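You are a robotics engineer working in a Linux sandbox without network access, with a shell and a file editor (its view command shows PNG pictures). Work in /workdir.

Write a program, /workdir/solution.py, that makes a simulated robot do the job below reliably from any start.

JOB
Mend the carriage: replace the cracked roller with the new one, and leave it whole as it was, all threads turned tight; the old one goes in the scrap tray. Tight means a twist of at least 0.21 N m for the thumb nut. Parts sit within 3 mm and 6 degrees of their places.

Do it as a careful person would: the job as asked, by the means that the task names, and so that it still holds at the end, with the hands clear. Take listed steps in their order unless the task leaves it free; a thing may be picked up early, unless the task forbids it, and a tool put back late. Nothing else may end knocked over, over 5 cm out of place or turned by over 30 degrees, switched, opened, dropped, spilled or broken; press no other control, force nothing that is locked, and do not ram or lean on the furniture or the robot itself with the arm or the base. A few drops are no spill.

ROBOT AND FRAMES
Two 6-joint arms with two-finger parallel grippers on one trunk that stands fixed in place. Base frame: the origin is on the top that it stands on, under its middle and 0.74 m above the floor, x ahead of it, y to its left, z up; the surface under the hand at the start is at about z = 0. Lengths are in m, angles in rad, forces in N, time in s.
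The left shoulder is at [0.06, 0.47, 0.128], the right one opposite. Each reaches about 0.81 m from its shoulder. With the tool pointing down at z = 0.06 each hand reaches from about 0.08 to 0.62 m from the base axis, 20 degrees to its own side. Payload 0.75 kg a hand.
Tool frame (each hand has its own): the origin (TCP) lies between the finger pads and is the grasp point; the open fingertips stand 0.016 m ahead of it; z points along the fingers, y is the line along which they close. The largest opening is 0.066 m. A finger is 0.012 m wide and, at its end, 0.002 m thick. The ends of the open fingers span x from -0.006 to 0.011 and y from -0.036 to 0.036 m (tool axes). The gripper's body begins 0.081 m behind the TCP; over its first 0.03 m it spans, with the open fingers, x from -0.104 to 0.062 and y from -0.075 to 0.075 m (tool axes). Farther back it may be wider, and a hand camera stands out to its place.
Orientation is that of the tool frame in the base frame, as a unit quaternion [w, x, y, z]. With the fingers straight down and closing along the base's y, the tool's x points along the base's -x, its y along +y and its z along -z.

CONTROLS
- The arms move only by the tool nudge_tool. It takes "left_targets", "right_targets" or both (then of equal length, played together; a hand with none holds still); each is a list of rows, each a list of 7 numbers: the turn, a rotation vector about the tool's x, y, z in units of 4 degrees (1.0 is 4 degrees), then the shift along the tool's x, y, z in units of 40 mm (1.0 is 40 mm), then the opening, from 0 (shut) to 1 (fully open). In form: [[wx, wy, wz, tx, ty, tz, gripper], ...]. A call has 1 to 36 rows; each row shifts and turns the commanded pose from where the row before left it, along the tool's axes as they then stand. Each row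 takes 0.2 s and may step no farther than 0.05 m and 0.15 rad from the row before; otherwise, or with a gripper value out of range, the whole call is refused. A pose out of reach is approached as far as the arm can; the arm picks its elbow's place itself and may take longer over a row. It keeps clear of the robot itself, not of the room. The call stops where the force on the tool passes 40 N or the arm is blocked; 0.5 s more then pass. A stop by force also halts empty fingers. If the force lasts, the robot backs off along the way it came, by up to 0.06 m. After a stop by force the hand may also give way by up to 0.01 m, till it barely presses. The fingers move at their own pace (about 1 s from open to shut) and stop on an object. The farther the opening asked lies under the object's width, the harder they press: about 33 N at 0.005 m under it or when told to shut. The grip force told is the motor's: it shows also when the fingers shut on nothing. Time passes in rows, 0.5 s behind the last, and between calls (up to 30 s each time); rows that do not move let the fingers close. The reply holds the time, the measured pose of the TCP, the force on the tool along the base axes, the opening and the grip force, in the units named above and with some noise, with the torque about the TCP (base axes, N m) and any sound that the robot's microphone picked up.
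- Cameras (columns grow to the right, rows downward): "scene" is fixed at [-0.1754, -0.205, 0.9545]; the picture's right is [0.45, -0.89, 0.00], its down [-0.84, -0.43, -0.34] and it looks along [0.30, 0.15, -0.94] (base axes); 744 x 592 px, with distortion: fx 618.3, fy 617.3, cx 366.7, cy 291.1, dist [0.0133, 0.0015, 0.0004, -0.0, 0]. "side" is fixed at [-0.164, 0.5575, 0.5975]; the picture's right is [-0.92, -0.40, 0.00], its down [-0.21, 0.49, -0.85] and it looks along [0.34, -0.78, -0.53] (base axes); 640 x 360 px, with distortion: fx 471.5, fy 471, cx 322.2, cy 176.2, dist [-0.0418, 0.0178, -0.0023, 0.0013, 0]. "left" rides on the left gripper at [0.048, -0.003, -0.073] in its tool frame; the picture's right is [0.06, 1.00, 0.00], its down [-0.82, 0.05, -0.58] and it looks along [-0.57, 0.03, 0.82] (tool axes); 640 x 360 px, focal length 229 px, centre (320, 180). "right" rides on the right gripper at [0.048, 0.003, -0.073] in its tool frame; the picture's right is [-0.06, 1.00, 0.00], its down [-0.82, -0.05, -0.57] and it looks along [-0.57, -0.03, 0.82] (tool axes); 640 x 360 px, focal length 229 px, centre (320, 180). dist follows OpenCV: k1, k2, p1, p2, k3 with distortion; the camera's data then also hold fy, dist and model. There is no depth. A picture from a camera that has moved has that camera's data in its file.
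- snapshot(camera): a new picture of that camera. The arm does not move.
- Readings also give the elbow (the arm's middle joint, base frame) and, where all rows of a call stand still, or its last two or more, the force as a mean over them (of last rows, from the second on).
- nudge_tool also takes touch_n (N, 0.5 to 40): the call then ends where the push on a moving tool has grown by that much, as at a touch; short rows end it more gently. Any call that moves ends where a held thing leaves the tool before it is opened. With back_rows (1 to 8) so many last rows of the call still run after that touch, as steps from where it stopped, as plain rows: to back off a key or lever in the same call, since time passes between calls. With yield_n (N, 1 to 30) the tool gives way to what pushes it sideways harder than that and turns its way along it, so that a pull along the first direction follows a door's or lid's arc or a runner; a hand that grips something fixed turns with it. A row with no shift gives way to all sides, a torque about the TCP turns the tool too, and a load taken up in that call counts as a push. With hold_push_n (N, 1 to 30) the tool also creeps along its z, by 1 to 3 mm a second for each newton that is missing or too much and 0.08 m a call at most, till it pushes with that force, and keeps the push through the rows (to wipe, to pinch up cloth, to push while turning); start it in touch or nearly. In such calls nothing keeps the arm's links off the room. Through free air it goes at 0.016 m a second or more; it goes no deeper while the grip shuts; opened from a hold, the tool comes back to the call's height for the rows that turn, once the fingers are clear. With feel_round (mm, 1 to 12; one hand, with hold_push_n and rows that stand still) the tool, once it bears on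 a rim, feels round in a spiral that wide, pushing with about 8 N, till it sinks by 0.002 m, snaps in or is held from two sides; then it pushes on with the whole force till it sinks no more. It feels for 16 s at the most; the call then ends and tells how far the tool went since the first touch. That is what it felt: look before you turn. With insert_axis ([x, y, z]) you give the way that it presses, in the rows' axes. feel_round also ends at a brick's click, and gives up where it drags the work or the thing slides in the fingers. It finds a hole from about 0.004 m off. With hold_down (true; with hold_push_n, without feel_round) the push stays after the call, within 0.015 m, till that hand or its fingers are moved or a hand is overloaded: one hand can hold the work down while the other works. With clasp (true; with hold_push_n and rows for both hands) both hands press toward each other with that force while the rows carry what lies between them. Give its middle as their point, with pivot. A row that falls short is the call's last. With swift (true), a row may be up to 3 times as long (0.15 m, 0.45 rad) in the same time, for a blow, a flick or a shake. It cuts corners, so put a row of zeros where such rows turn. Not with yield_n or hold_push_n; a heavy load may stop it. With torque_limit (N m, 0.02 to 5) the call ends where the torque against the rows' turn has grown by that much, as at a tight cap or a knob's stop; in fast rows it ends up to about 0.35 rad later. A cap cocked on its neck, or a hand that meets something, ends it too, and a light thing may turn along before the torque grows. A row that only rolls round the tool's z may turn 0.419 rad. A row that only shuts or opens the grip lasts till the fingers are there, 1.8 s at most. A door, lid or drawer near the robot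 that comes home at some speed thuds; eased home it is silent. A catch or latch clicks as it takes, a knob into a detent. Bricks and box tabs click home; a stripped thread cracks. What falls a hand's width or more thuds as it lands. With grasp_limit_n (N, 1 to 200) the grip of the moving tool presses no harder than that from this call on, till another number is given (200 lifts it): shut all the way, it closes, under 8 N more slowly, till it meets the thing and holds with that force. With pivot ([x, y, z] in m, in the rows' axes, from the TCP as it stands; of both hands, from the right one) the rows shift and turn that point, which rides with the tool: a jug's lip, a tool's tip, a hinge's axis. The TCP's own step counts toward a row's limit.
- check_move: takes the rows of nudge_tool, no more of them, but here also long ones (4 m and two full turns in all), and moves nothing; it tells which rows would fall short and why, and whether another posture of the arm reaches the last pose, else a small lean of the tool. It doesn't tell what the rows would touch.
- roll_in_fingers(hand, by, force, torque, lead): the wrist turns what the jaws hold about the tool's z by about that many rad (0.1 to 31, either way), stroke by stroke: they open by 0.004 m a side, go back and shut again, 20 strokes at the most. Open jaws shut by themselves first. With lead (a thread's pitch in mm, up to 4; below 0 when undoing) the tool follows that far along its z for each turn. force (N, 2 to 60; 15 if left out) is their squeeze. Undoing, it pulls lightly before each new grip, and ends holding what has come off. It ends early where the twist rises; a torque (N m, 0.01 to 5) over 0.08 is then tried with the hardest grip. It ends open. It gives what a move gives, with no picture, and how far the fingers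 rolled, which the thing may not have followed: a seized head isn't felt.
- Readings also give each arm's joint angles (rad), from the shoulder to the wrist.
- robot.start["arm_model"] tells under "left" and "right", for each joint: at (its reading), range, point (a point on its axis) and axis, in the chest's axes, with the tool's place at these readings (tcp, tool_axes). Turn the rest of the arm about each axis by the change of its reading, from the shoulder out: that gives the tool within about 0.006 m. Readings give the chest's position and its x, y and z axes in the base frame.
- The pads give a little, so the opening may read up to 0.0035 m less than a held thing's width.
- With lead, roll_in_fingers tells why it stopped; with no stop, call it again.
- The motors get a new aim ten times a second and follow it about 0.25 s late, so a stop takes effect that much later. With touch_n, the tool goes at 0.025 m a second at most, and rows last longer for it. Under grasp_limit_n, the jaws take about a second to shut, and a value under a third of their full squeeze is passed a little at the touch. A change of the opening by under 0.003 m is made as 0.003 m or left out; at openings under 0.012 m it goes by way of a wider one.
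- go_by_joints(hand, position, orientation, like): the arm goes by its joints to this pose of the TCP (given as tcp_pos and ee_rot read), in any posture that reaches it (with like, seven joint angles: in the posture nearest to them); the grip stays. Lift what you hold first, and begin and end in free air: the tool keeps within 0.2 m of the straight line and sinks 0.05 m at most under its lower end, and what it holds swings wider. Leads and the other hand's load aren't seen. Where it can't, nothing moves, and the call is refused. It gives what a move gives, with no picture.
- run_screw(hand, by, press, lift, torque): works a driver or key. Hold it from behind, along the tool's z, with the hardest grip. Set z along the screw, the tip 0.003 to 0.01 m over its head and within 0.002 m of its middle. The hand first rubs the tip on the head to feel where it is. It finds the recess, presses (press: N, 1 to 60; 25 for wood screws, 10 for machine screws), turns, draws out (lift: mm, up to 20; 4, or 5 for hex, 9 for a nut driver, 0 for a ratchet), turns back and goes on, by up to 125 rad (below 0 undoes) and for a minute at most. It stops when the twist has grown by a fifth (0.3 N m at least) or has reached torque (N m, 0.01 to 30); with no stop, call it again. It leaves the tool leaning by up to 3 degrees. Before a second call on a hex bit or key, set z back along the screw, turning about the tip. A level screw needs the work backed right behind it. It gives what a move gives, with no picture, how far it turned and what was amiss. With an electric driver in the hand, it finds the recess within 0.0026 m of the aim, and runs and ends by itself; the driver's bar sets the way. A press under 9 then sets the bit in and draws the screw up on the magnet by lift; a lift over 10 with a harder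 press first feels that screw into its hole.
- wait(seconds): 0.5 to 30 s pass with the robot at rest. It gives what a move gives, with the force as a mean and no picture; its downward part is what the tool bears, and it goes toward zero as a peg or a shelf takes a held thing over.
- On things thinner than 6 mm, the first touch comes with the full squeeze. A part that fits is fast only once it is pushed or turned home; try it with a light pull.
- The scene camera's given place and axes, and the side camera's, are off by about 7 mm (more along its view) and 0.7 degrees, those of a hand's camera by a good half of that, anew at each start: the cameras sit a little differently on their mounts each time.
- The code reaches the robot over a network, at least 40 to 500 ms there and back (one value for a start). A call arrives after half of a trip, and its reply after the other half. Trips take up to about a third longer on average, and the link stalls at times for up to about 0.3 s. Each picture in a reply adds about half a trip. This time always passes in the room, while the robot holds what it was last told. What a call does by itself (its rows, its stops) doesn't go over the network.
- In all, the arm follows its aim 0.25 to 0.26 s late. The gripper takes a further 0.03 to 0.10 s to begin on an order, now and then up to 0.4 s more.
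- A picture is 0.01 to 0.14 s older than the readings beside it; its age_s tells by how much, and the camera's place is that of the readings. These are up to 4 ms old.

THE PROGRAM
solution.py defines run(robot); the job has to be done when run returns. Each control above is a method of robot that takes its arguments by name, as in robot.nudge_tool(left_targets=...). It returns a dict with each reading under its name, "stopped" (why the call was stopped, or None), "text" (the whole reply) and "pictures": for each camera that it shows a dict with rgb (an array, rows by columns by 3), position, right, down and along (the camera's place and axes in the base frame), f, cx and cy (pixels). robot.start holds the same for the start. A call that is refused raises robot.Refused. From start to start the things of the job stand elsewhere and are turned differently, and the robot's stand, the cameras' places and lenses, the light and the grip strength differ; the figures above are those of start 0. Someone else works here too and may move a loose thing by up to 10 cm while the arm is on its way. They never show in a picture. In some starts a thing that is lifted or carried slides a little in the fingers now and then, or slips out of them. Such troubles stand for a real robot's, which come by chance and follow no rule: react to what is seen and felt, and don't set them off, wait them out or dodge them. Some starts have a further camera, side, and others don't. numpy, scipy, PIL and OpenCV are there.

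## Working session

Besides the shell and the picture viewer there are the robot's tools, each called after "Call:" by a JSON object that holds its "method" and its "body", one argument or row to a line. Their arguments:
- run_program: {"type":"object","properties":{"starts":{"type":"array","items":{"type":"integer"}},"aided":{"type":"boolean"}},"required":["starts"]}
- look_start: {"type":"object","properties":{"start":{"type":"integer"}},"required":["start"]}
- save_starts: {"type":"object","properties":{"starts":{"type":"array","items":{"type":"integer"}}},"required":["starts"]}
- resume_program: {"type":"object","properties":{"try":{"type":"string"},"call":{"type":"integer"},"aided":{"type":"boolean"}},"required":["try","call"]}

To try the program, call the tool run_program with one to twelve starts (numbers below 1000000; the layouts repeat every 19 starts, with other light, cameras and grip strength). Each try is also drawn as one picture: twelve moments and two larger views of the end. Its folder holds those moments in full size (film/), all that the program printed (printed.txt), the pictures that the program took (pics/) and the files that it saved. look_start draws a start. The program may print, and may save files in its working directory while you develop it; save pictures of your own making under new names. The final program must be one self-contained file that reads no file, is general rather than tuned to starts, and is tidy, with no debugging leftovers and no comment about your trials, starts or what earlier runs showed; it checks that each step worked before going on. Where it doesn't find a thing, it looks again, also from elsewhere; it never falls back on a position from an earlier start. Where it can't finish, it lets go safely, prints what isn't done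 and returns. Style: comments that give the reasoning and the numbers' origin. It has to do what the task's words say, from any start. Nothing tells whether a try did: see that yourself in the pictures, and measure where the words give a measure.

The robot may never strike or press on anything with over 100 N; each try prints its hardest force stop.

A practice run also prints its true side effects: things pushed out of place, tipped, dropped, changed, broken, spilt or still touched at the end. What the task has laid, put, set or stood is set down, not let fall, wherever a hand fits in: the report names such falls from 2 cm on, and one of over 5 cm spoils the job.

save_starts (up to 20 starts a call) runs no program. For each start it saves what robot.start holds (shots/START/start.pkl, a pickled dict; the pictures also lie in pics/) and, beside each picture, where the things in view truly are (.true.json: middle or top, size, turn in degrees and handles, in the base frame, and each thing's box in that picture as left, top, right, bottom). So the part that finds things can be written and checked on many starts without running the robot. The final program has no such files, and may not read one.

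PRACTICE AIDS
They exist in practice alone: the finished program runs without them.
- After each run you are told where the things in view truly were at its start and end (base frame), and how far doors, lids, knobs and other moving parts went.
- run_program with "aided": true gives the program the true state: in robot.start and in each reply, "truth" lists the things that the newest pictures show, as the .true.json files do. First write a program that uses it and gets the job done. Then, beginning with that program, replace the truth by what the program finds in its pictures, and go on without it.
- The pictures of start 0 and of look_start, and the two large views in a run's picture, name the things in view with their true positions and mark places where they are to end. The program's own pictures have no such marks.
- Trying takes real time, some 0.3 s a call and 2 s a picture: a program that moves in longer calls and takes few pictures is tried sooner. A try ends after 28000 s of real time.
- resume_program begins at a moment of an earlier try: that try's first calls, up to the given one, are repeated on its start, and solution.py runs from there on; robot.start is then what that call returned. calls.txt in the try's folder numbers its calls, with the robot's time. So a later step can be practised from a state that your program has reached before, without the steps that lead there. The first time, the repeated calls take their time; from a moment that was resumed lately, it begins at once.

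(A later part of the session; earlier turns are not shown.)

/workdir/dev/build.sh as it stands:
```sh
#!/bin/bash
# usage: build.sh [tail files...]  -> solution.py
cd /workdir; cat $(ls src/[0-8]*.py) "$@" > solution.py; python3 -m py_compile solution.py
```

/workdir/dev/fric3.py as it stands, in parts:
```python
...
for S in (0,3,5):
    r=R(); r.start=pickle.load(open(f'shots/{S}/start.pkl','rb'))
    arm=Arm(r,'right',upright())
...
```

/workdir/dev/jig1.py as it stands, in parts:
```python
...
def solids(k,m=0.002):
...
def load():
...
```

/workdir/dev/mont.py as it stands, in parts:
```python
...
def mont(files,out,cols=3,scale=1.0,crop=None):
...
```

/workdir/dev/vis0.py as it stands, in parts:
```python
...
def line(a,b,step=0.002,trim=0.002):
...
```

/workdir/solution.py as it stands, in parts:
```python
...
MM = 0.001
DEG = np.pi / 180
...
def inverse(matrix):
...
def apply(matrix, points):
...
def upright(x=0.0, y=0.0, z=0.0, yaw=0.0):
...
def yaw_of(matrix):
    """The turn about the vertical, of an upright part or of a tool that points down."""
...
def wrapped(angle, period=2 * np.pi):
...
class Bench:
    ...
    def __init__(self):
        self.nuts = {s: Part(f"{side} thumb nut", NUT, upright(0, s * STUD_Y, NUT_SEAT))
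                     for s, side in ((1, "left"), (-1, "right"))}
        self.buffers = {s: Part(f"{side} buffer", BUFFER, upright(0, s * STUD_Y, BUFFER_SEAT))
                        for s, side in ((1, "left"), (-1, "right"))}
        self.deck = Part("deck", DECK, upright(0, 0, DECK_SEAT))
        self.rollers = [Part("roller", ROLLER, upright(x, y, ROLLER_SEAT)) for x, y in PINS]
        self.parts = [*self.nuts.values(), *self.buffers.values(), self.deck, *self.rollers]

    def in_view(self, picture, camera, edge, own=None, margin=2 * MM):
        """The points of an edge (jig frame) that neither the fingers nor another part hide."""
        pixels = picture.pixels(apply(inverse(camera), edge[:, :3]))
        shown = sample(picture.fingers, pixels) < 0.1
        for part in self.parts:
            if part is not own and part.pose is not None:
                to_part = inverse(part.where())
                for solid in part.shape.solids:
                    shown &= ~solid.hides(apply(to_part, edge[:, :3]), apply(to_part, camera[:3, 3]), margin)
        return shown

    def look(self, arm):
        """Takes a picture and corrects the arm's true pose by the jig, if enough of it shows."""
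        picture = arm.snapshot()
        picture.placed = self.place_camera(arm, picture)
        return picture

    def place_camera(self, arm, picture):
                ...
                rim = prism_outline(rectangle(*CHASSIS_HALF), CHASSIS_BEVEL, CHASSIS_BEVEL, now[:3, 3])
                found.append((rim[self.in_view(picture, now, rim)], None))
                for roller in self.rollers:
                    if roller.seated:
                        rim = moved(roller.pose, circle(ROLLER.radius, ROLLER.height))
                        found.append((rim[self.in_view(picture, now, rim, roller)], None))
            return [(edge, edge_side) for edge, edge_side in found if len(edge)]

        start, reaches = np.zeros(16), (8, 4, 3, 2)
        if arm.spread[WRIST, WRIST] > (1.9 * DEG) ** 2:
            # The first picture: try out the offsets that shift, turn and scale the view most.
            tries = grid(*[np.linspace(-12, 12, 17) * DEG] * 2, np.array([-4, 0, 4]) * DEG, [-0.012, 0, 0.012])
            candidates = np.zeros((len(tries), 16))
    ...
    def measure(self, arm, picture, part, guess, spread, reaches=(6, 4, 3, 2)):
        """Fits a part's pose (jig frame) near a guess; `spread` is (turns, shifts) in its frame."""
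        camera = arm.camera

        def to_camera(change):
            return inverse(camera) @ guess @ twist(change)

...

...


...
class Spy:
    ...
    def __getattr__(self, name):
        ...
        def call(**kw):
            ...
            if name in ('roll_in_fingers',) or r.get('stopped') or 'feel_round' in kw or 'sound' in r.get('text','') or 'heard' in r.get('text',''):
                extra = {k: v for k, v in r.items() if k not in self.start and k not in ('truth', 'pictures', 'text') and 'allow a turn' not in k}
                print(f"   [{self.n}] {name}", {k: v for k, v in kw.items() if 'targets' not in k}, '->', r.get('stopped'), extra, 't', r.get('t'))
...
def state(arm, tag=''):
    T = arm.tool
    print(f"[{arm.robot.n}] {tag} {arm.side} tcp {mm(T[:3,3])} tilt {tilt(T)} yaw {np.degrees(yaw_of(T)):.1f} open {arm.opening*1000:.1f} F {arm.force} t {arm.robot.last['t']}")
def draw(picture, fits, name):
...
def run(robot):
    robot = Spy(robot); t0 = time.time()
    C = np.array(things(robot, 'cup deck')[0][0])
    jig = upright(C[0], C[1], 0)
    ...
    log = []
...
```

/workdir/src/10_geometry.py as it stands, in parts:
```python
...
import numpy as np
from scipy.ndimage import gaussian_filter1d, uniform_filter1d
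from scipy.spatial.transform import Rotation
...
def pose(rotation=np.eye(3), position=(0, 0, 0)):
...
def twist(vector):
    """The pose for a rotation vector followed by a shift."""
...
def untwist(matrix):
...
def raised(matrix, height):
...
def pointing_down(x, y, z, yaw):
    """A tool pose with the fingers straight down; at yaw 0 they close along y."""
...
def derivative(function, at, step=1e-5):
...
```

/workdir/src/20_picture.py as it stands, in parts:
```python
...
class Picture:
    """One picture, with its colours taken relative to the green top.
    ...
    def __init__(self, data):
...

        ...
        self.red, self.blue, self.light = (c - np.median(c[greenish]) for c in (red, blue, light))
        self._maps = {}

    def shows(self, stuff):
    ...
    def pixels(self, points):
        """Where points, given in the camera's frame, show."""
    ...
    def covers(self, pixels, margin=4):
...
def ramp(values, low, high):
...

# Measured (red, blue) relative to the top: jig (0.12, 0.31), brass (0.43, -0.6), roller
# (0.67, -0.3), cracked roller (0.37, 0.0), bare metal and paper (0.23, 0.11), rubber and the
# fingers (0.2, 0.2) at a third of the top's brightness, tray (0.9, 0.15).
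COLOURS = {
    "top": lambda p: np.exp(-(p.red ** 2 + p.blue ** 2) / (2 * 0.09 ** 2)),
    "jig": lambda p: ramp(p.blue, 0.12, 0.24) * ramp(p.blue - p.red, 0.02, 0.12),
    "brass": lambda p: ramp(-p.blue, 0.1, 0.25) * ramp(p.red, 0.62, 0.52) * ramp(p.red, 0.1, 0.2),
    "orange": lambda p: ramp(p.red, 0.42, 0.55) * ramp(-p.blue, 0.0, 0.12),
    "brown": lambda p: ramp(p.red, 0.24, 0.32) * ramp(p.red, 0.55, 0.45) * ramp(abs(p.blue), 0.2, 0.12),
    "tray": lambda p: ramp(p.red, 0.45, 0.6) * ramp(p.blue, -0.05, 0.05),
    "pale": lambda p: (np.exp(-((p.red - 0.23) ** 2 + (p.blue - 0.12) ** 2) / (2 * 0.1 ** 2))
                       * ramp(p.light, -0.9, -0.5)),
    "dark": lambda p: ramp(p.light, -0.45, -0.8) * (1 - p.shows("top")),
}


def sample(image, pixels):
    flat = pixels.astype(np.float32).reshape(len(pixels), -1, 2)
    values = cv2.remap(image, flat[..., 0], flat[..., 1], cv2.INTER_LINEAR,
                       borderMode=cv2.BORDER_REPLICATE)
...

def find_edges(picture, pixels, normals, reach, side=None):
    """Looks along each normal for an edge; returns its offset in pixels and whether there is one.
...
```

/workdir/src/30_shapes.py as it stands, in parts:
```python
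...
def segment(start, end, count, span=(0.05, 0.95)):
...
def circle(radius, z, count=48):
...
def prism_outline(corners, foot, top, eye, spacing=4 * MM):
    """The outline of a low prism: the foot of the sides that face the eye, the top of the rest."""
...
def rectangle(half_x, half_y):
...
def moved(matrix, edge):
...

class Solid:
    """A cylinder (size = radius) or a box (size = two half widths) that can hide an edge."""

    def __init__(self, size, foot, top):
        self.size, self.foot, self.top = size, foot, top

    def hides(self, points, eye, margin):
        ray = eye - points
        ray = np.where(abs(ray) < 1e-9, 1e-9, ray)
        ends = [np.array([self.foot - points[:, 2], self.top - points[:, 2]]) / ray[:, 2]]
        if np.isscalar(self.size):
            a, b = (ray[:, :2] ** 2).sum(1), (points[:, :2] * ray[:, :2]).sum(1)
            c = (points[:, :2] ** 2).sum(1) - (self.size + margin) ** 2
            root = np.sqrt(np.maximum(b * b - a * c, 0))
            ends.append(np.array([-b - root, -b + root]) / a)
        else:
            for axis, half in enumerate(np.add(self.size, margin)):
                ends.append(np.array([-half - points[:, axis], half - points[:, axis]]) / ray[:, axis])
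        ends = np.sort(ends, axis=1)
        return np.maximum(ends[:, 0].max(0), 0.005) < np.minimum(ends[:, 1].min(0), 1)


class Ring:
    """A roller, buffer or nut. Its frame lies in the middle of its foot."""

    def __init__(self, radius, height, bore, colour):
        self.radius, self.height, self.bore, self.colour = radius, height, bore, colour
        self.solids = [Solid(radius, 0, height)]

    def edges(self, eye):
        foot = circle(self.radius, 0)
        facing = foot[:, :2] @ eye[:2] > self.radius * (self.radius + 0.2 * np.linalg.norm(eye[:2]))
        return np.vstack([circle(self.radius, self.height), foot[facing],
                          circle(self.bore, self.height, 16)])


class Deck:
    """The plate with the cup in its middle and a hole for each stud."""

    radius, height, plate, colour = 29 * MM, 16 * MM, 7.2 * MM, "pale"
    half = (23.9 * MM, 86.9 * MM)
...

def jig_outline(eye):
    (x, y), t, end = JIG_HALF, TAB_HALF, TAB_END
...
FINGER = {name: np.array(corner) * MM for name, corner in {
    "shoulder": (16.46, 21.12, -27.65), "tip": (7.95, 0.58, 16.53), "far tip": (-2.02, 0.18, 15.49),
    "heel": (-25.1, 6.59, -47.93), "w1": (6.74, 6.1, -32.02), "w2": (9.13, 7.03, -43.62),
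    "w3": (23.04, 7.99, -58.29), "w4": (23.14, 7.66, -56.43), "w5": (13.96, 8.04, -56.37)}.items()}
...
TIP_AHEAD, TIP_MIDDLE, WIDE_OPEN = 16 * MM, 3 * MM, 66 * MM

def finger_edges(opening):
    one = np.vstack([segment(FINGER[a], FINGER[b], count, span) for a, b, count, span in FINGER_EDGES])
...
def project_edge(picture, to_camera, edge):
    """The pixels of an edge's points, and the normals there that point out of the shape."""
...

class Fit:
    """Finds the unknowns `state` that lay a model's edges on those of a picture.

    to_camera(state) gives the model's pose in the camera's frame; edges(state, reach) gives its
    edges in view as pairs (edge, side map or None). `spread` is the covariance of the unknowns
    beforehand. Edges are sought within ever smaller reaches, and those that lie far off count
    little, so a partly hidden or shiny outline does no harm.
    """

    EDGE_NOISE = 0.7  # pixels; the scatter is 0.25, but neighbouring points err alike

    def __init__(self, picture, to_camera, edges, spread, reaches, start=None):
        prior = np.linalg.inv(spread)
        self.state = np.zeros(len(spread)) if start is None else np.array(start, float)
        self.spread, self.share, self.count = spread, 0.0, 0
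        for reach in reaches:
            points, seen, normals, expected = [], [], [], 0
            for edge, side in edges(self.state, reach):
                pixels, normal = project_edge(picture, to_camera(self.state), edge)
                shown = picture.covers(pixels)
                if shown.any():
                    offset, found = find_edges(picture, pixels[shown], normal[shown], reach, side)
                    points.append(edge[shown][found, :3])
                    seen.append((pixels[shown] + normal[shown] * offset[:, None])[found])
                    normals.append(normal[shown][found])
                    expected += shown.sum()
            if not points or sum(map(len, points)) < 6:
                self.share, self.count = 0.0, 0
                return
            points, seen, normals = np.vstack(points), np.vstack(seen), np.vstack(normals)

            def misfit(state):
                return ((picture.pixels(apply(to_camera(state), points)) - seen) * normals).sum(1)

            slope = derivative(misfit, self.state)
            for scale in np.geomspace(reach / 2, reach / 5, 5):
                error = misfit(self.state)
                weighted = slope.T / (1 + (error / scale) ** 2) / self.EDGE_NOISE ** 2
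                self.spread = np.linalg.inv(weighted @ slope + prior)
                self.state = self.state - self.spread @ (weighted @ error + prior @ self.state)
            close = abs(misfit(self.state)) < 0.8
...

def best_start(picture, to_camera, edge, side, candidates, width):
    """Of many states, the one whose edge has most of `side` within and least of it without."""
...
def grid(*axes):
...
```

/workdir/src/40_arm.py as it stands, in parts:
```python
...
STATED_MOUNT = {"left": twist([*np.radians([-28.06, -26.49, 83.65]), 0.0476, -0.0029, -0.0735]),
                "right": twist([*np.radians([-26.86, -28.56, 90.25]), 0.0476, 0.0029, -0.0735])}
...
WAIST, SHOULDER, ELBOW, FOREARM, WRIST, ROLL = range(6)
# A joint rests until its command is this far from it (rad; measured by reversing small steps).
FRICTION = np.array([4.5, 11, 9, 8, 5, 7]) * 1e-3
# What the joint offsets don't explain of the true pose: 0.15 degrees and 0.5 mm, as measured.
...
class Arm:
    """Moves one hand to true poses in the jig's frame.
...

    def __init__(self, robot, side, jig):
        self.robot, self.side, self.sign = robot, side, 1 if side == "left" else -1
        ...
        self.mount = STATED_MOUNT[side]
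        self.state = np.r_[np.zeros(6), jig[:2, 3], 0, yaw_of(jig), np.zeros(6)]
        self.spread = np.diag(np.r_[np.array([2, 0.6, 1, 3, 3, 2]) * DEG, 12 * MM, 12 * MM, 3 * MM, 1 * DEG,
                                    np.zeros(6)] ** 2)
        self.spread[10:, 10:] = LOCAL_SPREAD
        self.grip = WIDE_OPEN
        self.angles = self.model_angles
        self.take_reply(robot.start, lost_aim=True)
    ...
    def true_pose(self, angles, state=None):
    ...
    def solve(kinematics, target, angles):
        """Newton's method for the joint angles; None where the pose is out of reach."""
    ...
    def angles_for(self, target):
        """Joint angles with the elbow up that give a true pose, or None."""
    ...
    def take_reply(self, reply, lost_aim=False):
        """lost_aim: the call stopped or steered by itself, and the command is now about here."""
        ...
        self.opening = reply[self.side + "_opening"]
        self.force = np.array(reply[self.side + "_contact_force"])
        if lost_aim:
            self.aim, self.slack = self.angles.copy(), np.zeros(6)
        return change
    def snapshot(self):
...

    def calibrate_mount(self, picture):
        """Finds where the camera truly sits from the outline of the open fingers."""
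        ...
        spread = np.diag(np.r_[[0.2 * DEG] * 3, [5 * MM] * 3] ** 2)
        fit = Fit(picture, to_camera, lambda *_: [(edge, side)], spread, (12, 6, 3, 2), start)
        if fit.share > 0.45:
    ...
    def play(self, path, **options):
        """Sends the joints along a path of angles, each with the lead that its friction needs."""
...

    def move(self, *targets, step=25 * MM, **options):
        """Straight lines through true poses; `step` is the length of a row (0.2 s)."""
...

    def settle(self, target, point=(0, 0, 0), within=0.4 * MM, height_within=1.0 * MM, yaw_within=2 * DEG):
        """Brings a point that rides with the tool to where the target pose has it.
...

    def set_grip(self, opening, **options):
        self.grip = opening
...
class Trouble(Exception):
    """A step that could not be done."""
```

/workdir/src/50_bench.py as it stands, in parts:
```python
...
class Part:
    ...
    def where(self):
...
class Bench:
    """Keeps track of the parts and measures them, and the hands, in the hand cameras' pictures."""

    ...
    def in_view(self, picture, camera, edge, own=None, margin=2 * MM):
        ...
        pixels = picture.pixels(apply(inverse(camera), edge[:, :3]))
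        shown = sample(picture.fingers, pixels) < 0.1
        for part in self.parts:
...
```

View /workdir/view/a.png

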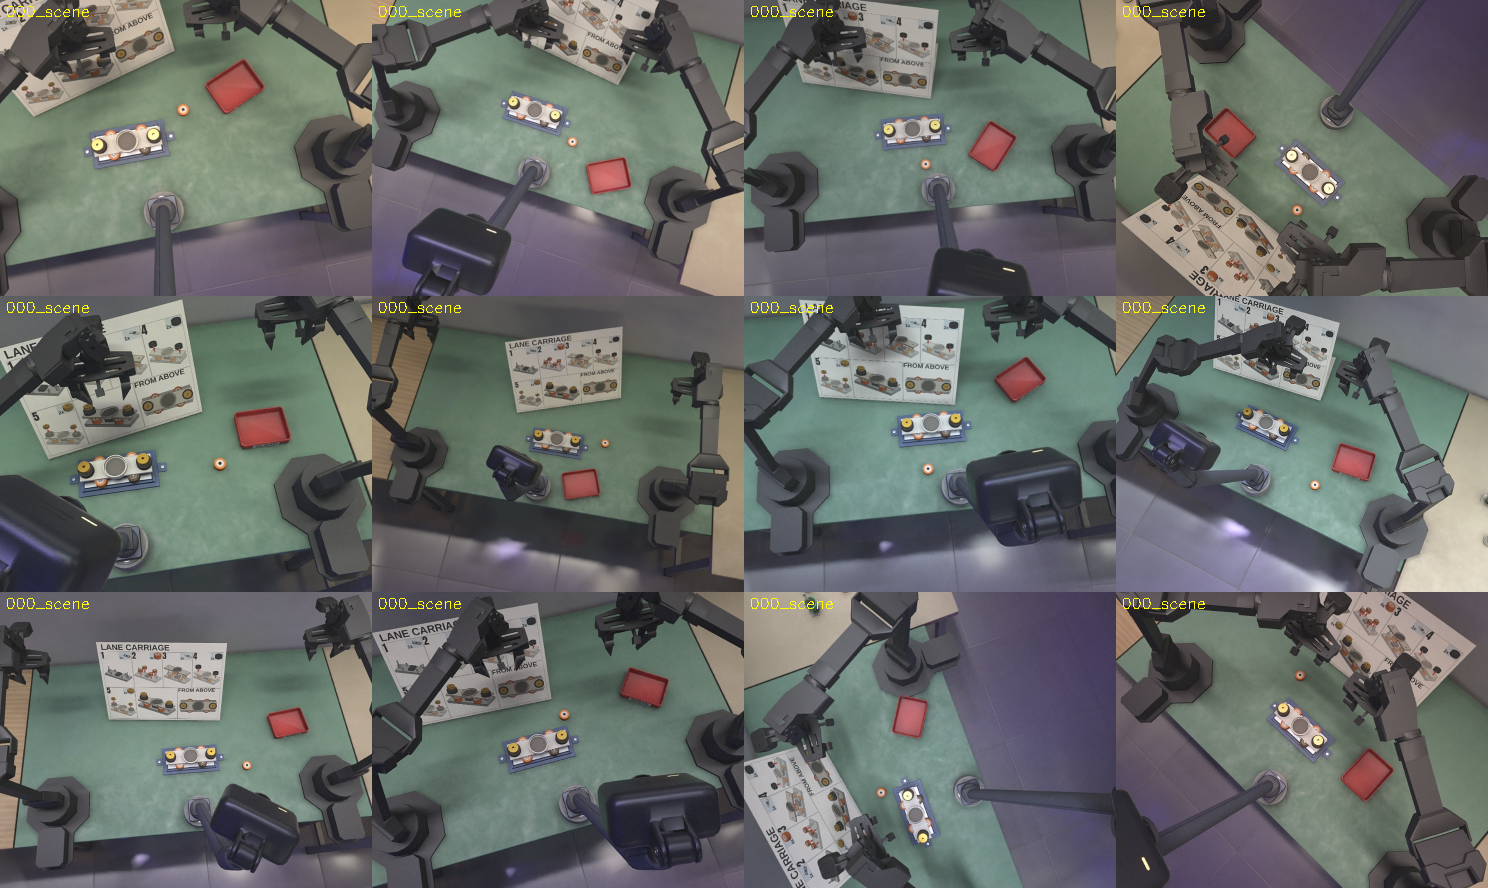

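```bash
cd /workdir; python3 - <<'EOF'
import re
s=open('src/30_shapes.py').read()
a=s.index('class Solid:'); b=s.index('def jig_outline')
new='''class Solid:
    """A cylinder (size = radius) or a box (size = two half widths) on its frame's z axis."""

    def __init__(self, size, foot, top):
        self.size, self.foot, self.top = size, foot, top

    def beside(self, points):
        """How far points lie outside its footprint; below zero within."""
        if np.isscalar(self.size):
            return np.hypot(points[..., 0], points[..., 1]) - self.size
        past = abs(points[..., :2]) - self.size
        return np.linalg.norm(np.maximum(past, 0), axis=-1) + np.minimum(past.max(-1), 0)

    def hides(self, points, eye, margin):
        ray = eye - points
        ray = np.where(abs(ray) < 1e-9, 1e-9, ray)
        ends = [np.array([self.foot - points[:, 2], self.top - points[:, 2]]) / ray[:, 2]]
        if np.isscalar(self.size):
            a, b = (ray[:, :2] ** 2).sum(1), (points[:, :2] * ray[:, :2]).sum(1)
            c = (points[:, :2] ** 2).sum(1) - (self.size + margin) ** 2
            root = np.sqrt(np.maximum(b * b - a * c, 0))
            ends.append(np.array([-b - root, -b + root]) / a)
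        else:
            for axis, half in enumerate(np.add(self.size, margin)):
                ends.append(np.array([-half - points[:, axis], half - points[:, axis]]) / ray[:, axis])
        ends = np.sort(ends, axis=1)
        return np.maximum(ends[:, 0].max(0), 0.005) < np.minimum(ends[:, 1].min(0), 1)


class Shape:
    """Solids of one colour, with the frame in the middle of their foot.

    Seen from above, the colour fills at least `share` of a band as wide as `band` inside the
    outline. `period` is the turn after which the shape looks the same (0 for a round one).
    """

    def __init__(self, solids, colour, share, band, period=np.pi):
        self.solids, self.colour, self.share, self.band, self.period = solids, colour, share, band, period
        self.height = max(solid.top for solid in solids)
        self.extent = max(np.linalg.norm(solid.size) for solid in solids)

    def beside(self, points):
        return np.min([solid.beside(points) for solid in self.solids], axis=0)

    def clearance(self, points):
        return np.min([np.maximum(solid.beside(points), points[..., 2] - solid.top)
                       for solid in self.solids], axis=0)


class Ring(Shape):
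    """A roller, buffer or nut."""

    def __init__(self, radius, height, bore, colour, band):
        super().__init__([Solid(radius, 0, height)], colour, 0.6, band, period=0)
        self.radius, self.bore = radius, bore

    def edges(self, eye):
        """Its outline against what lies behind it, and the edges within that."""
        foot, top = circle(self.radius, 0), circle(self.radius, self.height)
        facing = (foot[:, :2] @ eye[:2] / self.radius - self.radius) / np.linalg.norm(eye - (0, 0, self.height))
        return (np.vstack([foot[facing > 0], top[facing <= 0]]),
                np.vstack([top[facing > 0.15], circle(self.bore, self.height, 16)]))


class Deck(Shape):
    """The plate with the cup in its middle and a hole for each stud."""

    radius, plate, half, bore = 29 * MM, 7.2 * MM, (23.9 * MM, 86.9 * MM), 3.6 * MM

    def __init__(self):
        super().__init__([Solid(self.half, 0, self.plate), Solid(self.radius, 0, 16 * MM)], "pale", 0.6, 15 * MM)

    def edges(self, eye):
        outline = prism_outline(rectangle(*self.half), 0, self.plate, eye)
        clear = ~self.solids[1].hides(outline[:, :3], eye, 2 * MM)
        return outline[clear], circle(self.radius, self.height)


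class Leaflet(Shape):
    """The leaflet stands like a tent. Its frame lies in the middle of its front foot."""

    half_width, ridge_x, ridge_z = 0.21, 0.097, 0.265

    def __init__(self):
        super().__init__([Solid((0, self.half_width), 0, 0)], "pale", 0.7, 20 * MM)

    def beside(self, points):
        return Solid((self.ridge_x, self.half_width), 0, 0).beside(points[..., :2] - (self.ridge_x, 0))

    def clearance(self, points):
        slope = np.arctan2(self.ridge_z, self.ridge_x)
        off_face = abs(points[..., 0] - self.ridge_x) * np.sin(slope) + (points[..., 2] - self.ridge_z) * np.cos(slope)
        return np.max([off_face, abs(points[..., 1]) - self.half_width, points[..., 2] - self.ridge_z], axis=0)


# Sizes and places in the jig's frame (origin on the top under the carriage's middle, y along
# the carriage), measured by fitting these very edges to many close pictures at once.
NUT = Ring(13.9 * MM, 16 * MM, 3.2 * MM, "brass", 10 * MM)
BUFFER = Ring(18.9 * MM, 14 * MM, 3.6 * MM, "dark", 14 * MM)
ROLLER = Ring(15 * MM, 16 * MM, 4.2 * MM, "orange", 5 * MM)
OLD_ROLLER = Ring(15 * MM, 16 * MM, 4.2 * MM, "brown", 5 * MM)
DECK, LEAFLET = Deck(), Leaflet()
TRAY = Shape([Solid((50 * MM, 65 * MM), 0, 26 * MM)], "tray", 0.8, 20 * MM)
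TRAY_FLOOR = 4 * MM
JIG_HALF, JIG_TOP, TAB_HALF, TAB_END = (50.2 * MM, 100.2 * MM), 5.5 * MM, 12.2 * MM, 122.2 * MM
JIG = Shape([Solid(JIG_HALF, 0, JIG_TOP), Solid((TAB_HALF, TAB_END), 0, JIG_TOP)], "jig", 0.6, 12 * MM)
CHASSIS_HALF, CHASSIS_BEVEL = (32.4 * MM, 82.7 * MM), 17.2 * MM
POCKET = Solid((40 * MM, 90 * MM), 7 * MM, 16 * MM)
STUD_Y, STUD_TOP, PIN_TOP = 70 * MM, 64 * MM, 35 * MM
PINS = [(x * MM, y * MM) for x in (-24, 24) for y in (-40, 40)]
ROLLER_SEAT, DECK_SEAT, BUFFER_SEAT, NUT_SEAT = 18 * MM, 36 * MM, 43 * MM, 57 * MM


'''
s=s[:a]+new+s[b:]
open('src/30_shapes.py','w').write(s)
s=open('src/20_picture.py').read()
s=s.replace("        self._maps = {}\n","        self.hidden = np.zeros_like(self.light)\n        self._maps = {}\n")
open('src/20_picture.py','w').write(s)
for f in ('src/40_arm.py','src/50_bench.py'):
    s=open(f).read().replace('picture.fingers','picture.hidden'); 
    s=s.replace("np.array([4.5, 11, 9, 8, 5, 7])","np.array([4.5, 11, 7.5, 2.5, 3, 4.5])")
    open(f,'w').write(s)
EOF
cat > src/35_plan.py <<'EOF'
# ---------------------------------------------------------------- finding things from afar

class Plan:
    """A picture redrawn as seen from straight above: a square of a level plane round `centre`."""

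    def __init__(self, picture, camera, centre, half, z, cell=2 * MM):
        steps = np.arange(-half, half + cell / 2, cell)
        self.picture, self.cell = picture, cell
        self.points = grid(centre[0] + steps, centre[1] + steps, [z]).reshape(len(steps), -1, 3)
        local = apply(inverse(camera), self.points)
        self.pixels = picture.pixels(local)
        # Far off the axis the distortion's formula folds back into the picture.
        ahead = np.linalg.norm(local[..., :2], axis=-1) < 1.7 * local[..., 2]
        self.seen = ahead & picture.covers(self.pixels) & (sample(picture.hidden, self.pixels) < 0.1)

    def shows(self, stuff):
        return sample(self.picture.shows(stuff), self.pixels) * self.seen

    def mean(self, values, mask):
        """The mean under a mask round each cell; it fades where over 40 % of the mask is unseen."""
        kernel = (mask / mask.sum()).astype(np.float32)
        total, seen = (cv2.filter2D(image.astype(np.float32), -1, kernel, borderType=cv2.BORDER_CONSTANT)
                       for image in (values, self.seen))
        return total / np.maximum(seen, 0.6)

    def find(self, shape, allowed=True, yaws=None):
        """The best place for a shape, with a score from 0 to 1: its colour within, the top around."""
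        colour, top = self.shows(shape.colour), self.shows("top")
        # A thing seen aslant reaches past its outline on this plane by up to half its height.
        gap = 2 * MM + shape.height / 2
        count = int((shape.extent + 25 * MM) / self.cell)
        steps = np.arange(-count, count + 1) * self.cell
        offsets = grid(steps, steps, [0]).reshape(len(steps), -1, 3)
        if yaws is None:
            yaws = np.arange(-90, 90, 4) * DEG if shape.period else [0]
        best, place = 0.0, None
        for yaw in yaws:
            outside = shape.beside(apply(upright(yaw=-yaw), offsets))
            within, around = (outside < 0) & (outside > -shape.band), (outside > gap) & (outside < gap + 6 * MM)
            contrast = self.mean(colour, within) - self.mean(colour, around)
            score = np.maximum(contrast, 0) * self.mean(top, around) * (1 - self.mean(top, within)) * allowed
            if score.max() > best:
                best, place = score.max(), upright(*self.points.reshape(-1, 3)[score.argmax(), :2], 0, yaw)
        return place, best / shape.share
EOF
dev/build.sh; cat > dev/plan1.py <<'EOF'
import pickle, json, glob, sys, time
sys.path.insert(0,'.')
from solution import *
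np.set_printoptions(suppress=True, precision=1, linewidth=220)
def truth(S):
    T={}
    for f in glob.glob(f'shots/{S}/pics/*.true.json'):
        d=json.load(open(f)); d=d if isinstance(d,list) else d.get('things',d)
        for t in d:
            if 'centre' in t and (t['name'] in('leaflet','scrap tray','cup deck') or (t['name']=='roller' and t['centre'][2]<0.012)): T[t['name']]=upright(*t['centre'][:2],0,np.radians(t['yaw']+90))
    return T
for S in [*range(12),*range(13,19)]:
    st=pickle.load(open(f'shots/{S}/start.pkl','rb')); T=truth(S); t0=time.time()
    p=Picture(st['pictures']['scene']); out=''
    for name,shape in (('cup deck',JIG),('roller',ROLLER),('scrap tray',TRAY),('leaflet',LEAFLET)):
        pl=Plan(p,p.given_pose,(0.25,0),0.45,shape.height/2,3*MM)
        P,sc=pl.find(shape,yaws=np.arange(-45,46,3)*DEG if shape is LEAFLET else None)
        if name in T:
            G=T[name]@upright(-0.0965 if shape is LEAFLET else 0)
            out+=f' | {name[:4]} {sc:.2f} {(P[:2,3]-G[:2,3])*1000} {np.degrees(wrapped(yaw_of(P)-yaw_of(G),np.pi)) if shape.period else 0:.0f}'
        else: out+=f' | {name[:4]} {sc:.2f} at {P[:2,3]*1000}'
    print(S,out,round(time.time()-t0,1))
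EOF
python3 dev/plan1.py
```

```text
0  | cup  0.93 [9. 0.] 2 | roll 0.94 [9. 2.] 0 | scra 0.90 [10.  2.] -1 | leaf 0.30 [ 8.3 -1.7] 1 4.5
1  | cup  1.23 [15.  0.] 2 | roll 1.26 [19.  1.] 0 | scra 1.20 [22. -1.] 3 | leaf 0.24 [ 23.8 -23.4] 2 4.6
2  | cup  1.04 [-21.  -3.] 2 | roll 0.35 [-19.  -3.] 0 | scra 1.10 [-18.   1.] 1 | leaf 0.19 [-27.4  -4.4] -1 4.2
3  | cup  1.16 [  3. -12.] 2 | roll 0.76 [  0. -15.] 0 | scra 1.20 [  3. -16.] -1 | leaf 0.18 [ -1.  -15.7] 1 4.1
4  | cup  1.13 [6. 6.] -2 | roll 1.41 [7. 5.] 0 | scra 0.69 [4. 3.] 0 | leaf 0.17 [-172.6 -262.9] -45 4.3
5  | cup  1.00 [ -3. -22.] 2 | roll 1.39 [ -1. -24.] 0 | scra 1.22 [  3. -27.] 2 | leaf 0.27 [  0.7 -46.6] 1 4.5
6  | cup  1.02 [ 15. -11.] 2 | roll 1.02 [ 15. -11.] 0 | scra 1.09 at [  55. -165.] | leaf 0.25 at [370. -66.] 4.5
7  | cup  1.05 [-9. -3.] 2 | roll 1.18 [-6. -4.] 0 | scra 1.18 [-7.  0.] 0 | leaf 0.26 [-9.7 -7.1] 0 4.5
8  | cup  1.07 [-15.   0.] 2 | roll 1.04 [-15.  -1.] 0 | scra 1.19 [-13.   0.] -2 | leaf 0.23 [ 278.8 -383.2] -7 4.7
9  | cup  1.03 [-12.  11.] 2 | roll 0.90 [-12.  13.] 0 | scra 1.19 [-12.  14.] 2 | leaf 0.21 [-17.9  -3.4] -1 4.1
10  | cup  1.09 [15. -6.] 2 | roll 1.28 [20. -7.] 0 | scra 1.21 [ 23. -13.] 2 | leaf 0.24 [ 16.4 -17.1] 0 3.9
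11  | cup  1.09 [-15.   2.] 2 | roll 1.36 [-15.   3.] 0 | scra 0.96 [-14.   5.] -2 | leaf 0.12 [-54.  133.8] 5 3.9
13  | cup  1.09 [ 12. -15.] 2 | roll 1.38 [ 13. -17.] 0 | scra 1.19 [ 14. -16.] 0 | leaf 0.17 [-178.6 -253.6] -38 3.9
14  | cup  1.08 [ 3. 19.] 2 | roll 1.32 [ 4. 19.] 0 | scra 1.16 [ 1. 16.] 2 | leaf 0.13 [-136.9  227.6] 41 3.8
15  | cup  0.99 [6. 4.] 2 | roll 0.72 [9. 4.] 0 | scra 1.12 [9. 3.] 0 | leaf 0.23 at [325. -39.] 4.0
16  | cup  0.51 [3. 0.] 2 | roll 1.28 [ 8. -1.] 0 | scra 1.19 [7. 2.] -2 | leaf 0.21 [  3.3 -10.7] 1 3.8
17  | cup  1.03 [-1. 10.] -2 | roll 0.61 [-6.  8.] 0 | scra 1.17 [-5.  5.] 1 | leaf 0.30 [ 262.1 -308.6] -5 3.7
18  | cup  1.11 [-6.  6.] 2 | roll 0.92 [-5.  3.] 0 | scra 1.19 [-4.  2.] -2 | leaf 0.33 [-2.3 -8. ] 1 3.7
```

```bash
cd /workdir; python3 - <<'EOF'
s=open('src/30_shapes.py').read()
s=s.replace('''    def clearance(self, points):
        return np.min([np.maximum''','''    def bands(self, points):
        """Which points lie just within its outline, and which just around it.

        Seen aslant, a thing reaches past its outline by up to half its height.
        """
        outside = self.beside(points)
        past = outside - self.height / 2
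        return (outside < 0) & (outside > -self.band), (past > 2 * MM) & (past < 8 * MM)

    def clearance(self, points):
        return np.min([np.maximum''')
s=s.replace('''    def clearance(self, points):
        slope =''','''    def bands(self, points):
        return [band & (points[..., 0] < self.band) for band in super().bands(points)]

    def clearance(self, points):
        slope =''')
open('src/30_shapes.py','w').write(s)
s=open('src/35_plan.py').read()
s=s.replace('''        # A thing seen aslant reaches past its outline on this plane by up to half its height.
        gap = 2 * MM + shape.height / 2
''','').replace('''            outside = shape.beside(apply(upright(yaw=-yaw), offsets))
            within, around = (outside < 0) & (outside > -shape.band), (outside > gap) & (outside < gap + 6 * MM)
''','''            within, around = shape.bands(apply(upright(yaw=-yaw), offsets))
''')
open('src/35_plan.py','w').write(s)
EOF
dev/build.sh; python3 dev/plan1.py | cut -d'|' -f1,5; cat > dev/plan2.py <<'EOF'
exec(open('dev/plan1.py').read().split('for S in')[0])
from mont import mont
ims=[]
for S in (2,17,15,3,16,1):
    st=pickle.load(open(f'shots/{S}/start.pkl','rb')); T=truth(S)
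    p=Picture(st['pictures']['scene'])
    c=(T['roller'][:2,3]+T['cup deck'][:2,3])/2
    pl=Plan(p,p.given_pose,c,0.16,0.008,1*MM)
    ims+= [sample(p.rgb,pl.pixels)[...,::-1].astype(np.uint8), (np.dstack([pl.shows('jig'),pl.shows('top'),pl.shows('orange')])*255).astype(np.uint8)]
mont(ims,'view/a.png',4,1.1)
EOF
python3 dev/plan2.py
```

```text
0  | leaf 0.89 [8.3 1.3] 1 3.9
1  | leaf 0.70 [14.8  3.6] -1 3.7
2  | leaf 0.55 [-27.4 -10.4] -1 4.1
3  | leaf 0.76 [ 2.  -9.7] 1 4.5
4  | leaf 0.26 [ 7.4 10.1] -3 4.5
5  | leaf 1.00 [ -5.3 -19.6] 1 4.5
6  | leaf 0.78 at [652. 411.] 4.4
7  | leaf 0.94 [-9.7 -1.1] 0 4.3
8  | leaf 0.69 [-15.2   0.8] -1 4.2
9  | leaf 0.79 [ 264.1 -495.4] 5 4.1
10  | leaf 0.79 [ 16.4 -20.1] 0 3.9
11  | leaf 0.38 [-18.  -10.2] 5 4.1
13  | leaf 0.34 [ 229.4 -337.6] -2 4.4
14  | leaf 0.42 [ -1.9 -30.4] -1 4.4
15  | leaf 0.89 at [325. -18.] 4.3
16  | leaf 0.94 [3.3 1.3] 1 4.3
17  | leaf 0.82 [ 262.1 -455.6] -5 4.2
18  | leaf 0.80 [-8.3  7. ] 1 4.2
```

View /workdir/view/a.png

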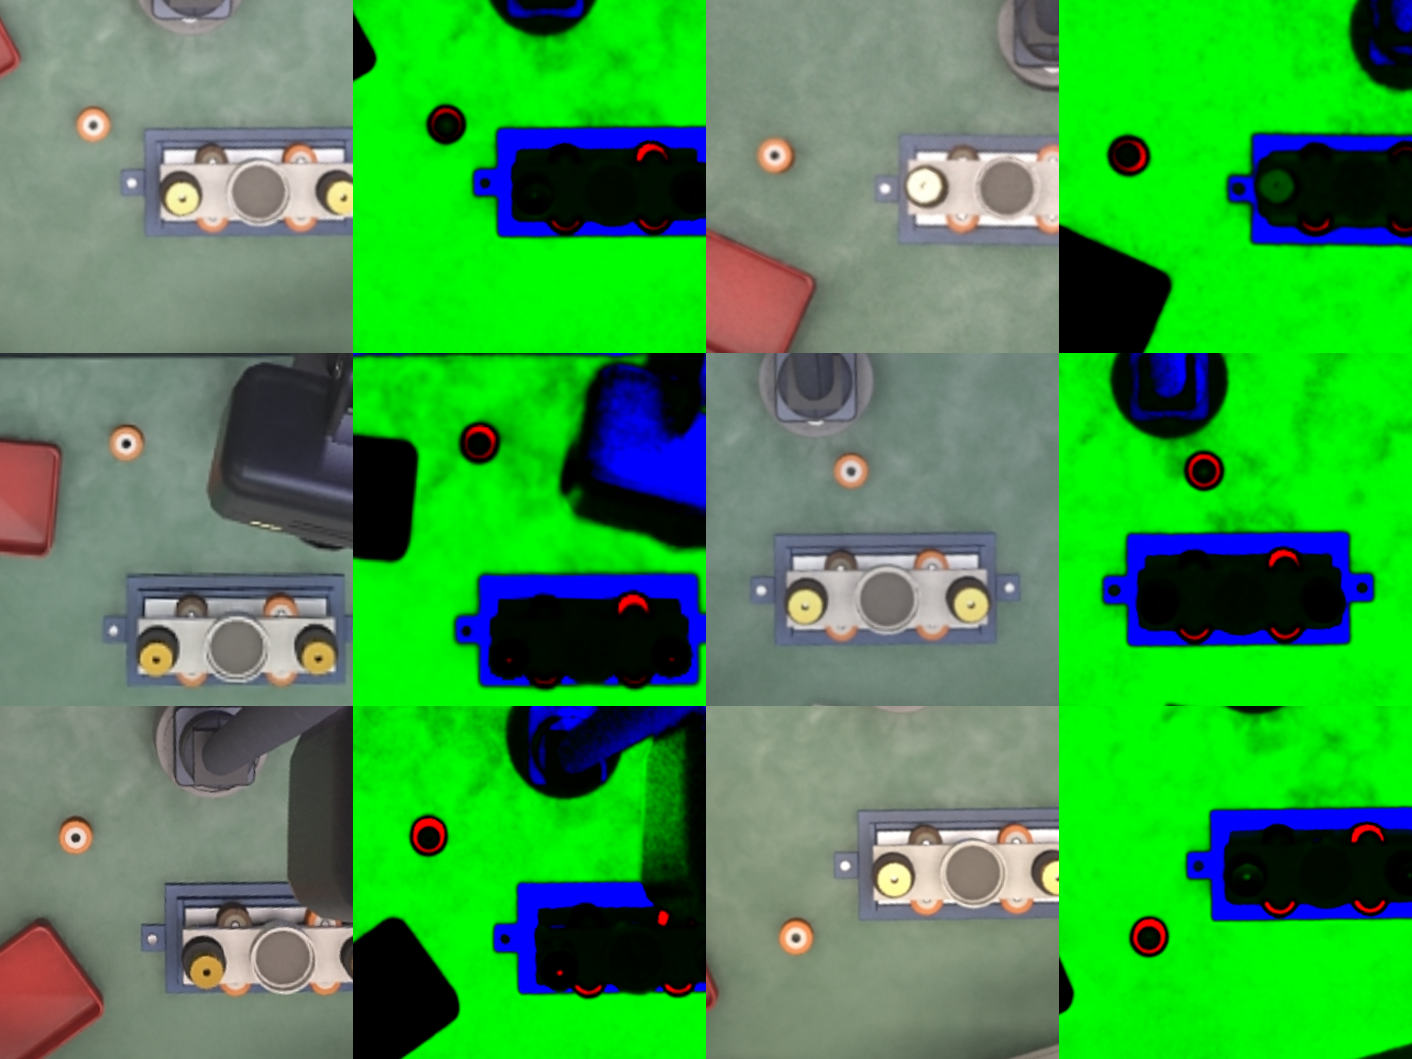

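```bash
cd /workdir; python3 - <<'EOF'
s=open('src/20_picture.py').read()
a=s.index('# Measured (red, blue)'); b=s.index('def sample(')
s=s[:a]+'''# Measured (red, blue) relative to the top: jig (0.12, 0.31), brass (0.43, -0.6), roller
# (0.67, -0.3), cracked roller (0.37, 0.0), bare metal and paper (0.23, 0.11), rubber and the
# fingers (0.2, 0.2) at a third of the top's brightness, tray (0.9, 0.15). Glare draws each of
# them toward the paper's, so brass and orange are told apart by their direction from there.
COLOURS = {
    "top": lambda p: np.exp(-(p.red ** 2 + p.blue ** 2) / (2 * 0.09 ** 2)),
    "jig": lambda p: ramp(p.blue, 0.12, 0.24) * ramp(p.blue - p.red, 0.02, 0.12),
    "brass": lambda p: ramp(-p.blue, 0.0, 0.15) * ramp(p.red, 0.05, 0.15) * ramp(p.blue + 1.7 * p.red, 0.5, 0.4),
    "orange": lambda p: (ramp(p.red, 0.38, 0.5) * ramp(p.blue + 0.2 * p.red, 0.14, 0.06)
                         * ramp(p.blue + 2 * p.red, 0.57, 0.7)),
    "brown": lambda p: ramp(p.red, 0.24, 0.32) * ramp(p.red, 0.55, 0.45) * ramp(abs(p.blue), 0.2, 0.12),
    "tray": lambda p: ramp(p.red, 0.45, 0.6) * ramp(p.blue, -0.05, 0.05),
    "pale": lambda p: (np.exp(-((p.red - 0.23) ** 2 + (p.blue - 0.12) ** 2) / (2 * 0.1 ** 2))
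                       * ramp(p.light, -0.9, -0.5)),
    "dark": lambda p: ramp(p.light, -0.45, -0.8) * (1 - p.shows("top")),
}


'''+s[b:]
open('src/20_picture.py','w').write(s)

s=open('src/30_shapes.py').read()
a=s.index('class Fit:'); b=s.index('def best_start')
s=s[:a]+'''class Fit:
    """Finds the unknowns `state` that lay a model's edges on those of a picture.

    frames(state) gives the poses of the model's bodies in the camera's frame; edges(state, reach)
    gives the edges in view as (body's index, edge, side map or None). `spread` is the covariance
    of the unknowns beforehand. Edges are sought within ever smaller reaches, and those that lie
    far off count little, so a partly hidden or shiny outline does no harm.
    """

    EDGE_NOISE = 0.7  # pixels; the scatter is 0.25, but neighbouring points err alike

    def __init__(self, picture, frames, edges, spread, reaches, start=None):
        prior = np.linalg.inv(spread)
        self.state = np.zeros(len(spread)) if start is None else np.array(start, float)
        self.spread = spread
        for reach in reaches:
            self.count, self.share = 0, 0.0
            matches, expected, poses = [np.zeros((0, 8))], 0, frames(self.state)
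            for body, edge, side in edges(self.state, reach):
                pixels, normals = project_edge(picture, poses[body], edge)
                shown = picture.covers(pixels)
                if shown.any():
                    edge, pixels, normals = edge[shown], pixels[shown], normals[shown]
                    offset, found = find_edges(picture, pixels, normals, reach, side)
                    matches.append(np.c_[np.full(len(edge), body), edge[:, :3],
                                         pixels + normals * offset[:, None], normals][found])
                    expected += len(edge)
            bodies, points, self.seen, normals = np.split(np.vstack(matches), [1, 4, 6], axis=1)
            if len(points) < 6:
                return

            def misfit(state):
                own = np.array(frames(state))[bodies[:, 0].astype(int)]
                local = np.einsum("nij,nj->ni", own[:, :3, :3], points) + own[:, :3, 3]
                return ((picture.pixels(local) - self.seen) * normals).sum(1)

            slope = derivative(misfit, self.state)
            for scale in np.geomspace(reach / 2, reach / 5, 5):
                error = misfit(self.state)
                weighted = slope.T / (1 + (error / scale) ** 2) / self.EDGE_NOISE ** 2
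                self.spread = np.linalg.inv(weighted @ slope + prior)
                self.state = self.state - self.spread @ (weighted @ error + prior @ self.state)
            self.close = abs(misfit(self.state)) < 0.8
            self.count, self.share = self.close.sum(), self.close.sum() / expected


'''+s[b:]
s=s.replace('''TRAY_FLOOR = 4 * MM
''','''TRAY_FLOOR = 4 * MM
MAST = Shape([Solid(47 * MM, 0, 45 * MM), Solid(18 * MM, 0, 1.0)], "dark", 1, 0, period=0)
''')
s=s.replace('''ROLLER_SEAT, DECK_SEAT''','''CHASSIS = Shape([Solid(POCKET.size, 0, 18 * MM), Solid((39 * MM, 55 * MM), 0, PIN_TOP)], "pale", 1, 0)
STUD = Ring(3 * MM, STUD_TOP, 0, "pale", 0)
ROLLER_SEAT, DECK_SEAT''')
s=s.replace('''def finger_edges(opening):''','''def hand_points(opening):
    """Points on the outside of the fingers, their carriers and the gripper's body."""
    finger = np.vstack([segment(FINGER[a], FINGER[b], 5, (0, 1))[:, :3]
                        for a, b in (("tip", "shoulder"), ("far tip", "heel"))]
                       + [np.array([(20, 42, -30), (-20, 42, -30)]) * MM]) + (0, opening / 2, 0)
    body = prism_outline(np.add(rectangle(83 * MM, 75 * MM), (-21 * MM, 0)), -81 * MM, -81 * MM, np.zeros(3), 0.015)
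    return np.vstack([finger, finger * (1, -1, 1), body[:, :3]])


def finger_edges(opening):''')
open('src/30_shapes.py','w').write(s)

s=open('src/40_arm.py').read()
s=s.replace('''    def __init__(self, robot, side, jig):''','''    def __init__(self, robot, side):''')
s=s.replace('''np.r_[np.zeros(6), jig[:2, 3], 0, yaw_of(jig), np.zeros(6)]''','np.zeros(16)')
s=s.replace("12 * MM, 12 * MM, 3 * MM, 1 * DEG,","18 * MM, 18 * MM, 3 * MM, 1.5 * DEG,")
s=s.replace("        self.grip = WIDE_OPEN\n","        self.grip, self.load = WIDE_OPEN, None\n")
s=s.replace("fit = Fit(picture, to_camera, lambda *_: [(edge, side)], spread, (12, 6, 3, 2), start)",
 "fit = Fit(picture, lambda state: [to_camera(state)], lambda *_: [(0, edge, side)], spread, (12, 6, 3, 2), start)")
a=s.index('    def move(self'); b=s.index('    def settle(')
s=s[:a]+'''    def line(self, start, angles, target, step):
        """Poses along a straight line, at most `step` and 0.1 rad apart, without the start."""
        turn = untwist(inverse(start) @ target)[:3]
        # Turn the way that the last joint can go, which may be the long way round.
        goal = self.angles_for(target)
        if goal is not None and abs(self.sign * np.diff((goal - angles)[[ROLL, WAIST]])[0] - turn[2]) > np.pi:
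            turn *= 1 - 2 * np.pi / np.linalg.norm(turn)
        shift = target[:3, 3] - start[:3, 3]
        count = int(max(np.linalg.norm(shift) / step, np.linalg.norm(turn) / 0.1)) + 1
        return [upright(*shift * share) @ start @ twist(np.r_[turn * share, 0, 0, 0])
                for share in np.arange(1, count + 1) / count]

    def move(self, *targets, step=25 * MM, **options):
        """Straight lines through true poses; `step` is the length of a row (0.2 s)."""
        path, here = [self.angles], self.tool
        for target in targets:
            for between in self.line(here, path[-1], target, step):
                path.append(self.solve(self.true_pose, between, path[-1]))
                if path[-1] is None:
                    raise Trouble(f"the {self.side} arm cannot reach {np.round(target[:3, 3], 3)}")
            here = target
        # Short last rows let the joints creep up to the goal and not swing past it.
        path = path[1:-1] + [path[-2] + (path[-1] - path[-2]) * share for share in (0.6, 0.9, 1)]
        for first in range(0, len(path), 36):
            reply = self.play(path[first:first + 36], **options)
            if reply["stopped"]:
                break
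        return reply

    def roll(self, turn, rate=0.4, **options):
        """Turns the last joint alone; above zero is anticlockwise as seen from above."""
        count = int(abs(turn) / rate) + 1
        rows = [[0, 0, -turn / count / (4 * DEG), 0, 0, 0, self.grip / WIDE_OPEN]] * count
        reply = self.robot.nudge_tool(**{self.side + "_targets": rows}, **options)
        self.aim[ROLL] += self.sign * turn
        self.slack[ROLL] = np.sign(self.sign * turn) * FRICTION[ROLL]
        self.take_reply(reply, lost_aim=bool(reply["stopped"]))
        return reply

'''+s[b:]
s=s.replace('''        self.force = np.array(reply[self.side + "_contact_force"])
''','''        self.force = np.array(reply[self.side + "_contact_force"])
        self.torque = np.array(reply[self.side + "_torque"])
''')
s=s.replace("within=0.4 * MM, height","within=0.5 * MM, height")
open('src/40_arm.py','w').write(s)
EOF
cat > src/50_bench.py <<'EOF'
# ---------------------------------------------------------------- the things on the bench

class Thing:
    """`pose` is in the jig's frame, or in the tool's while `holder` has it; None while it is lost.

    A part of the carriage also has a `seat` there, and the height `post` of its stud or pin.
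    """

    def __init__(self, name, shape, pose=None, seat=None, post=None):
        self.name, self.shape, self.seat, self.post = name, shape, seat, post
        self.pose, self.holder, self.seated = seat if pose is None else pose, None, seat is not None

    def where(self):
        return self.holder.tool @ self.pose if self.holder else self.pose


class Bench:
    """Keeps track of the things and measures them, and the hands, in the pictures."""

    def __init__(self, robot):
        self.robot = robot
        sides = {1: "left", -1: "right"}
        self.nuts = {s: Thing(f"{side} thumb nut", NUT, None, upright(0, s * STUD_Y, NUT_SEAT), STUD_TOP)
                     for s, side in sides.items()}
        self.buffers = {s: Thing(f"{side} buffer", BUFFER, None, upright(0, s * STUD_Y, BUFFER_SEAT), STUD_TOP)
                        for s, side in sides.items()}
        self.deck = Thing("deck", DECK, None, upright(0, 0, DECK_SEAT), STUD_TOP)
        self.rollers = [Thing("roller", ROLLER, None, upright(x, y, ROLLER_SEAT), PIN_TOP) for x, y in PINS]
        self.new_roller = Thing("new roller", ROLLER)
        self.tray, self.leaflet, self.mast = Thing("scrap tray", TRAY), Thing("leaflet", LEAFLET), Thing("mast", MAST)
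        self.parts = [*self.nuts.values(), *self.buffers.values(), self.deck, *self.rollers, self.new_roller]
        self.fixed = [Thing("jig", JIG, upright()), Thing("chassis", CHASSIS, upright()), self.leaflet, self.mast,
                      *(Thing("stud", STUD, upright(0, s * STUD_Y)) for s in sides)]
        self.chassis = upright()  # it has a little play in the jig

    def standing(self, but=()):
        return [thing for thing in self.parts + self.fixed + [self.tray]
                if thing.pose is not None and not thing.holder and thing not in but]

    @staticmethod
    def clearance(points, things):
        """The least distance of points (jig frame) from those things."""
        return min([thing.shape.clearance(apply(inverse(thing.pose), points)).min() for thing in things] + [1.0])

    # ---- the scene camera

    def find_jig(self):
        """The jig's pose in the base frame, or None.

        The scene camera's stated place is off by up to 3 cm on the top, but for all things alike,
        so it is taken relative to the jig as it shows.
        """
        picture = Picture(self.robot.snapshot(camera="scene")["pictures"]["scene"])
        jig, score = Plan(picture, picture.given_pose, (0.25, 0), 0.4, JIG_TOP, 4 * MM).find(JIG)
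        if score < 0.3:
            return None
        near = Plan(picture, picture.given_pose, jig[:2, 3], 0.16, JIG_TOP, 1.5 * MM)
        jig, _ = near.find(JIG, yaws=yaw_of(jig) + np.arange(-4, 4.1, 0.5) * DEG)
        self.scene_camera, self.scene = inverse(jig) @ picture.given_pose, picture
        self.mast.pose = inverse(jig)
        return jig

    def look_from_afar(self):
        self.scene = Picture(self.robot.snapshot(camera="scene")["pictures"]["scene"])

    def find_leaflet(self):
        plan = Plan(self.scene, self.scene_camera, (0.1, 0), 0.5, 0, 4 * MM)
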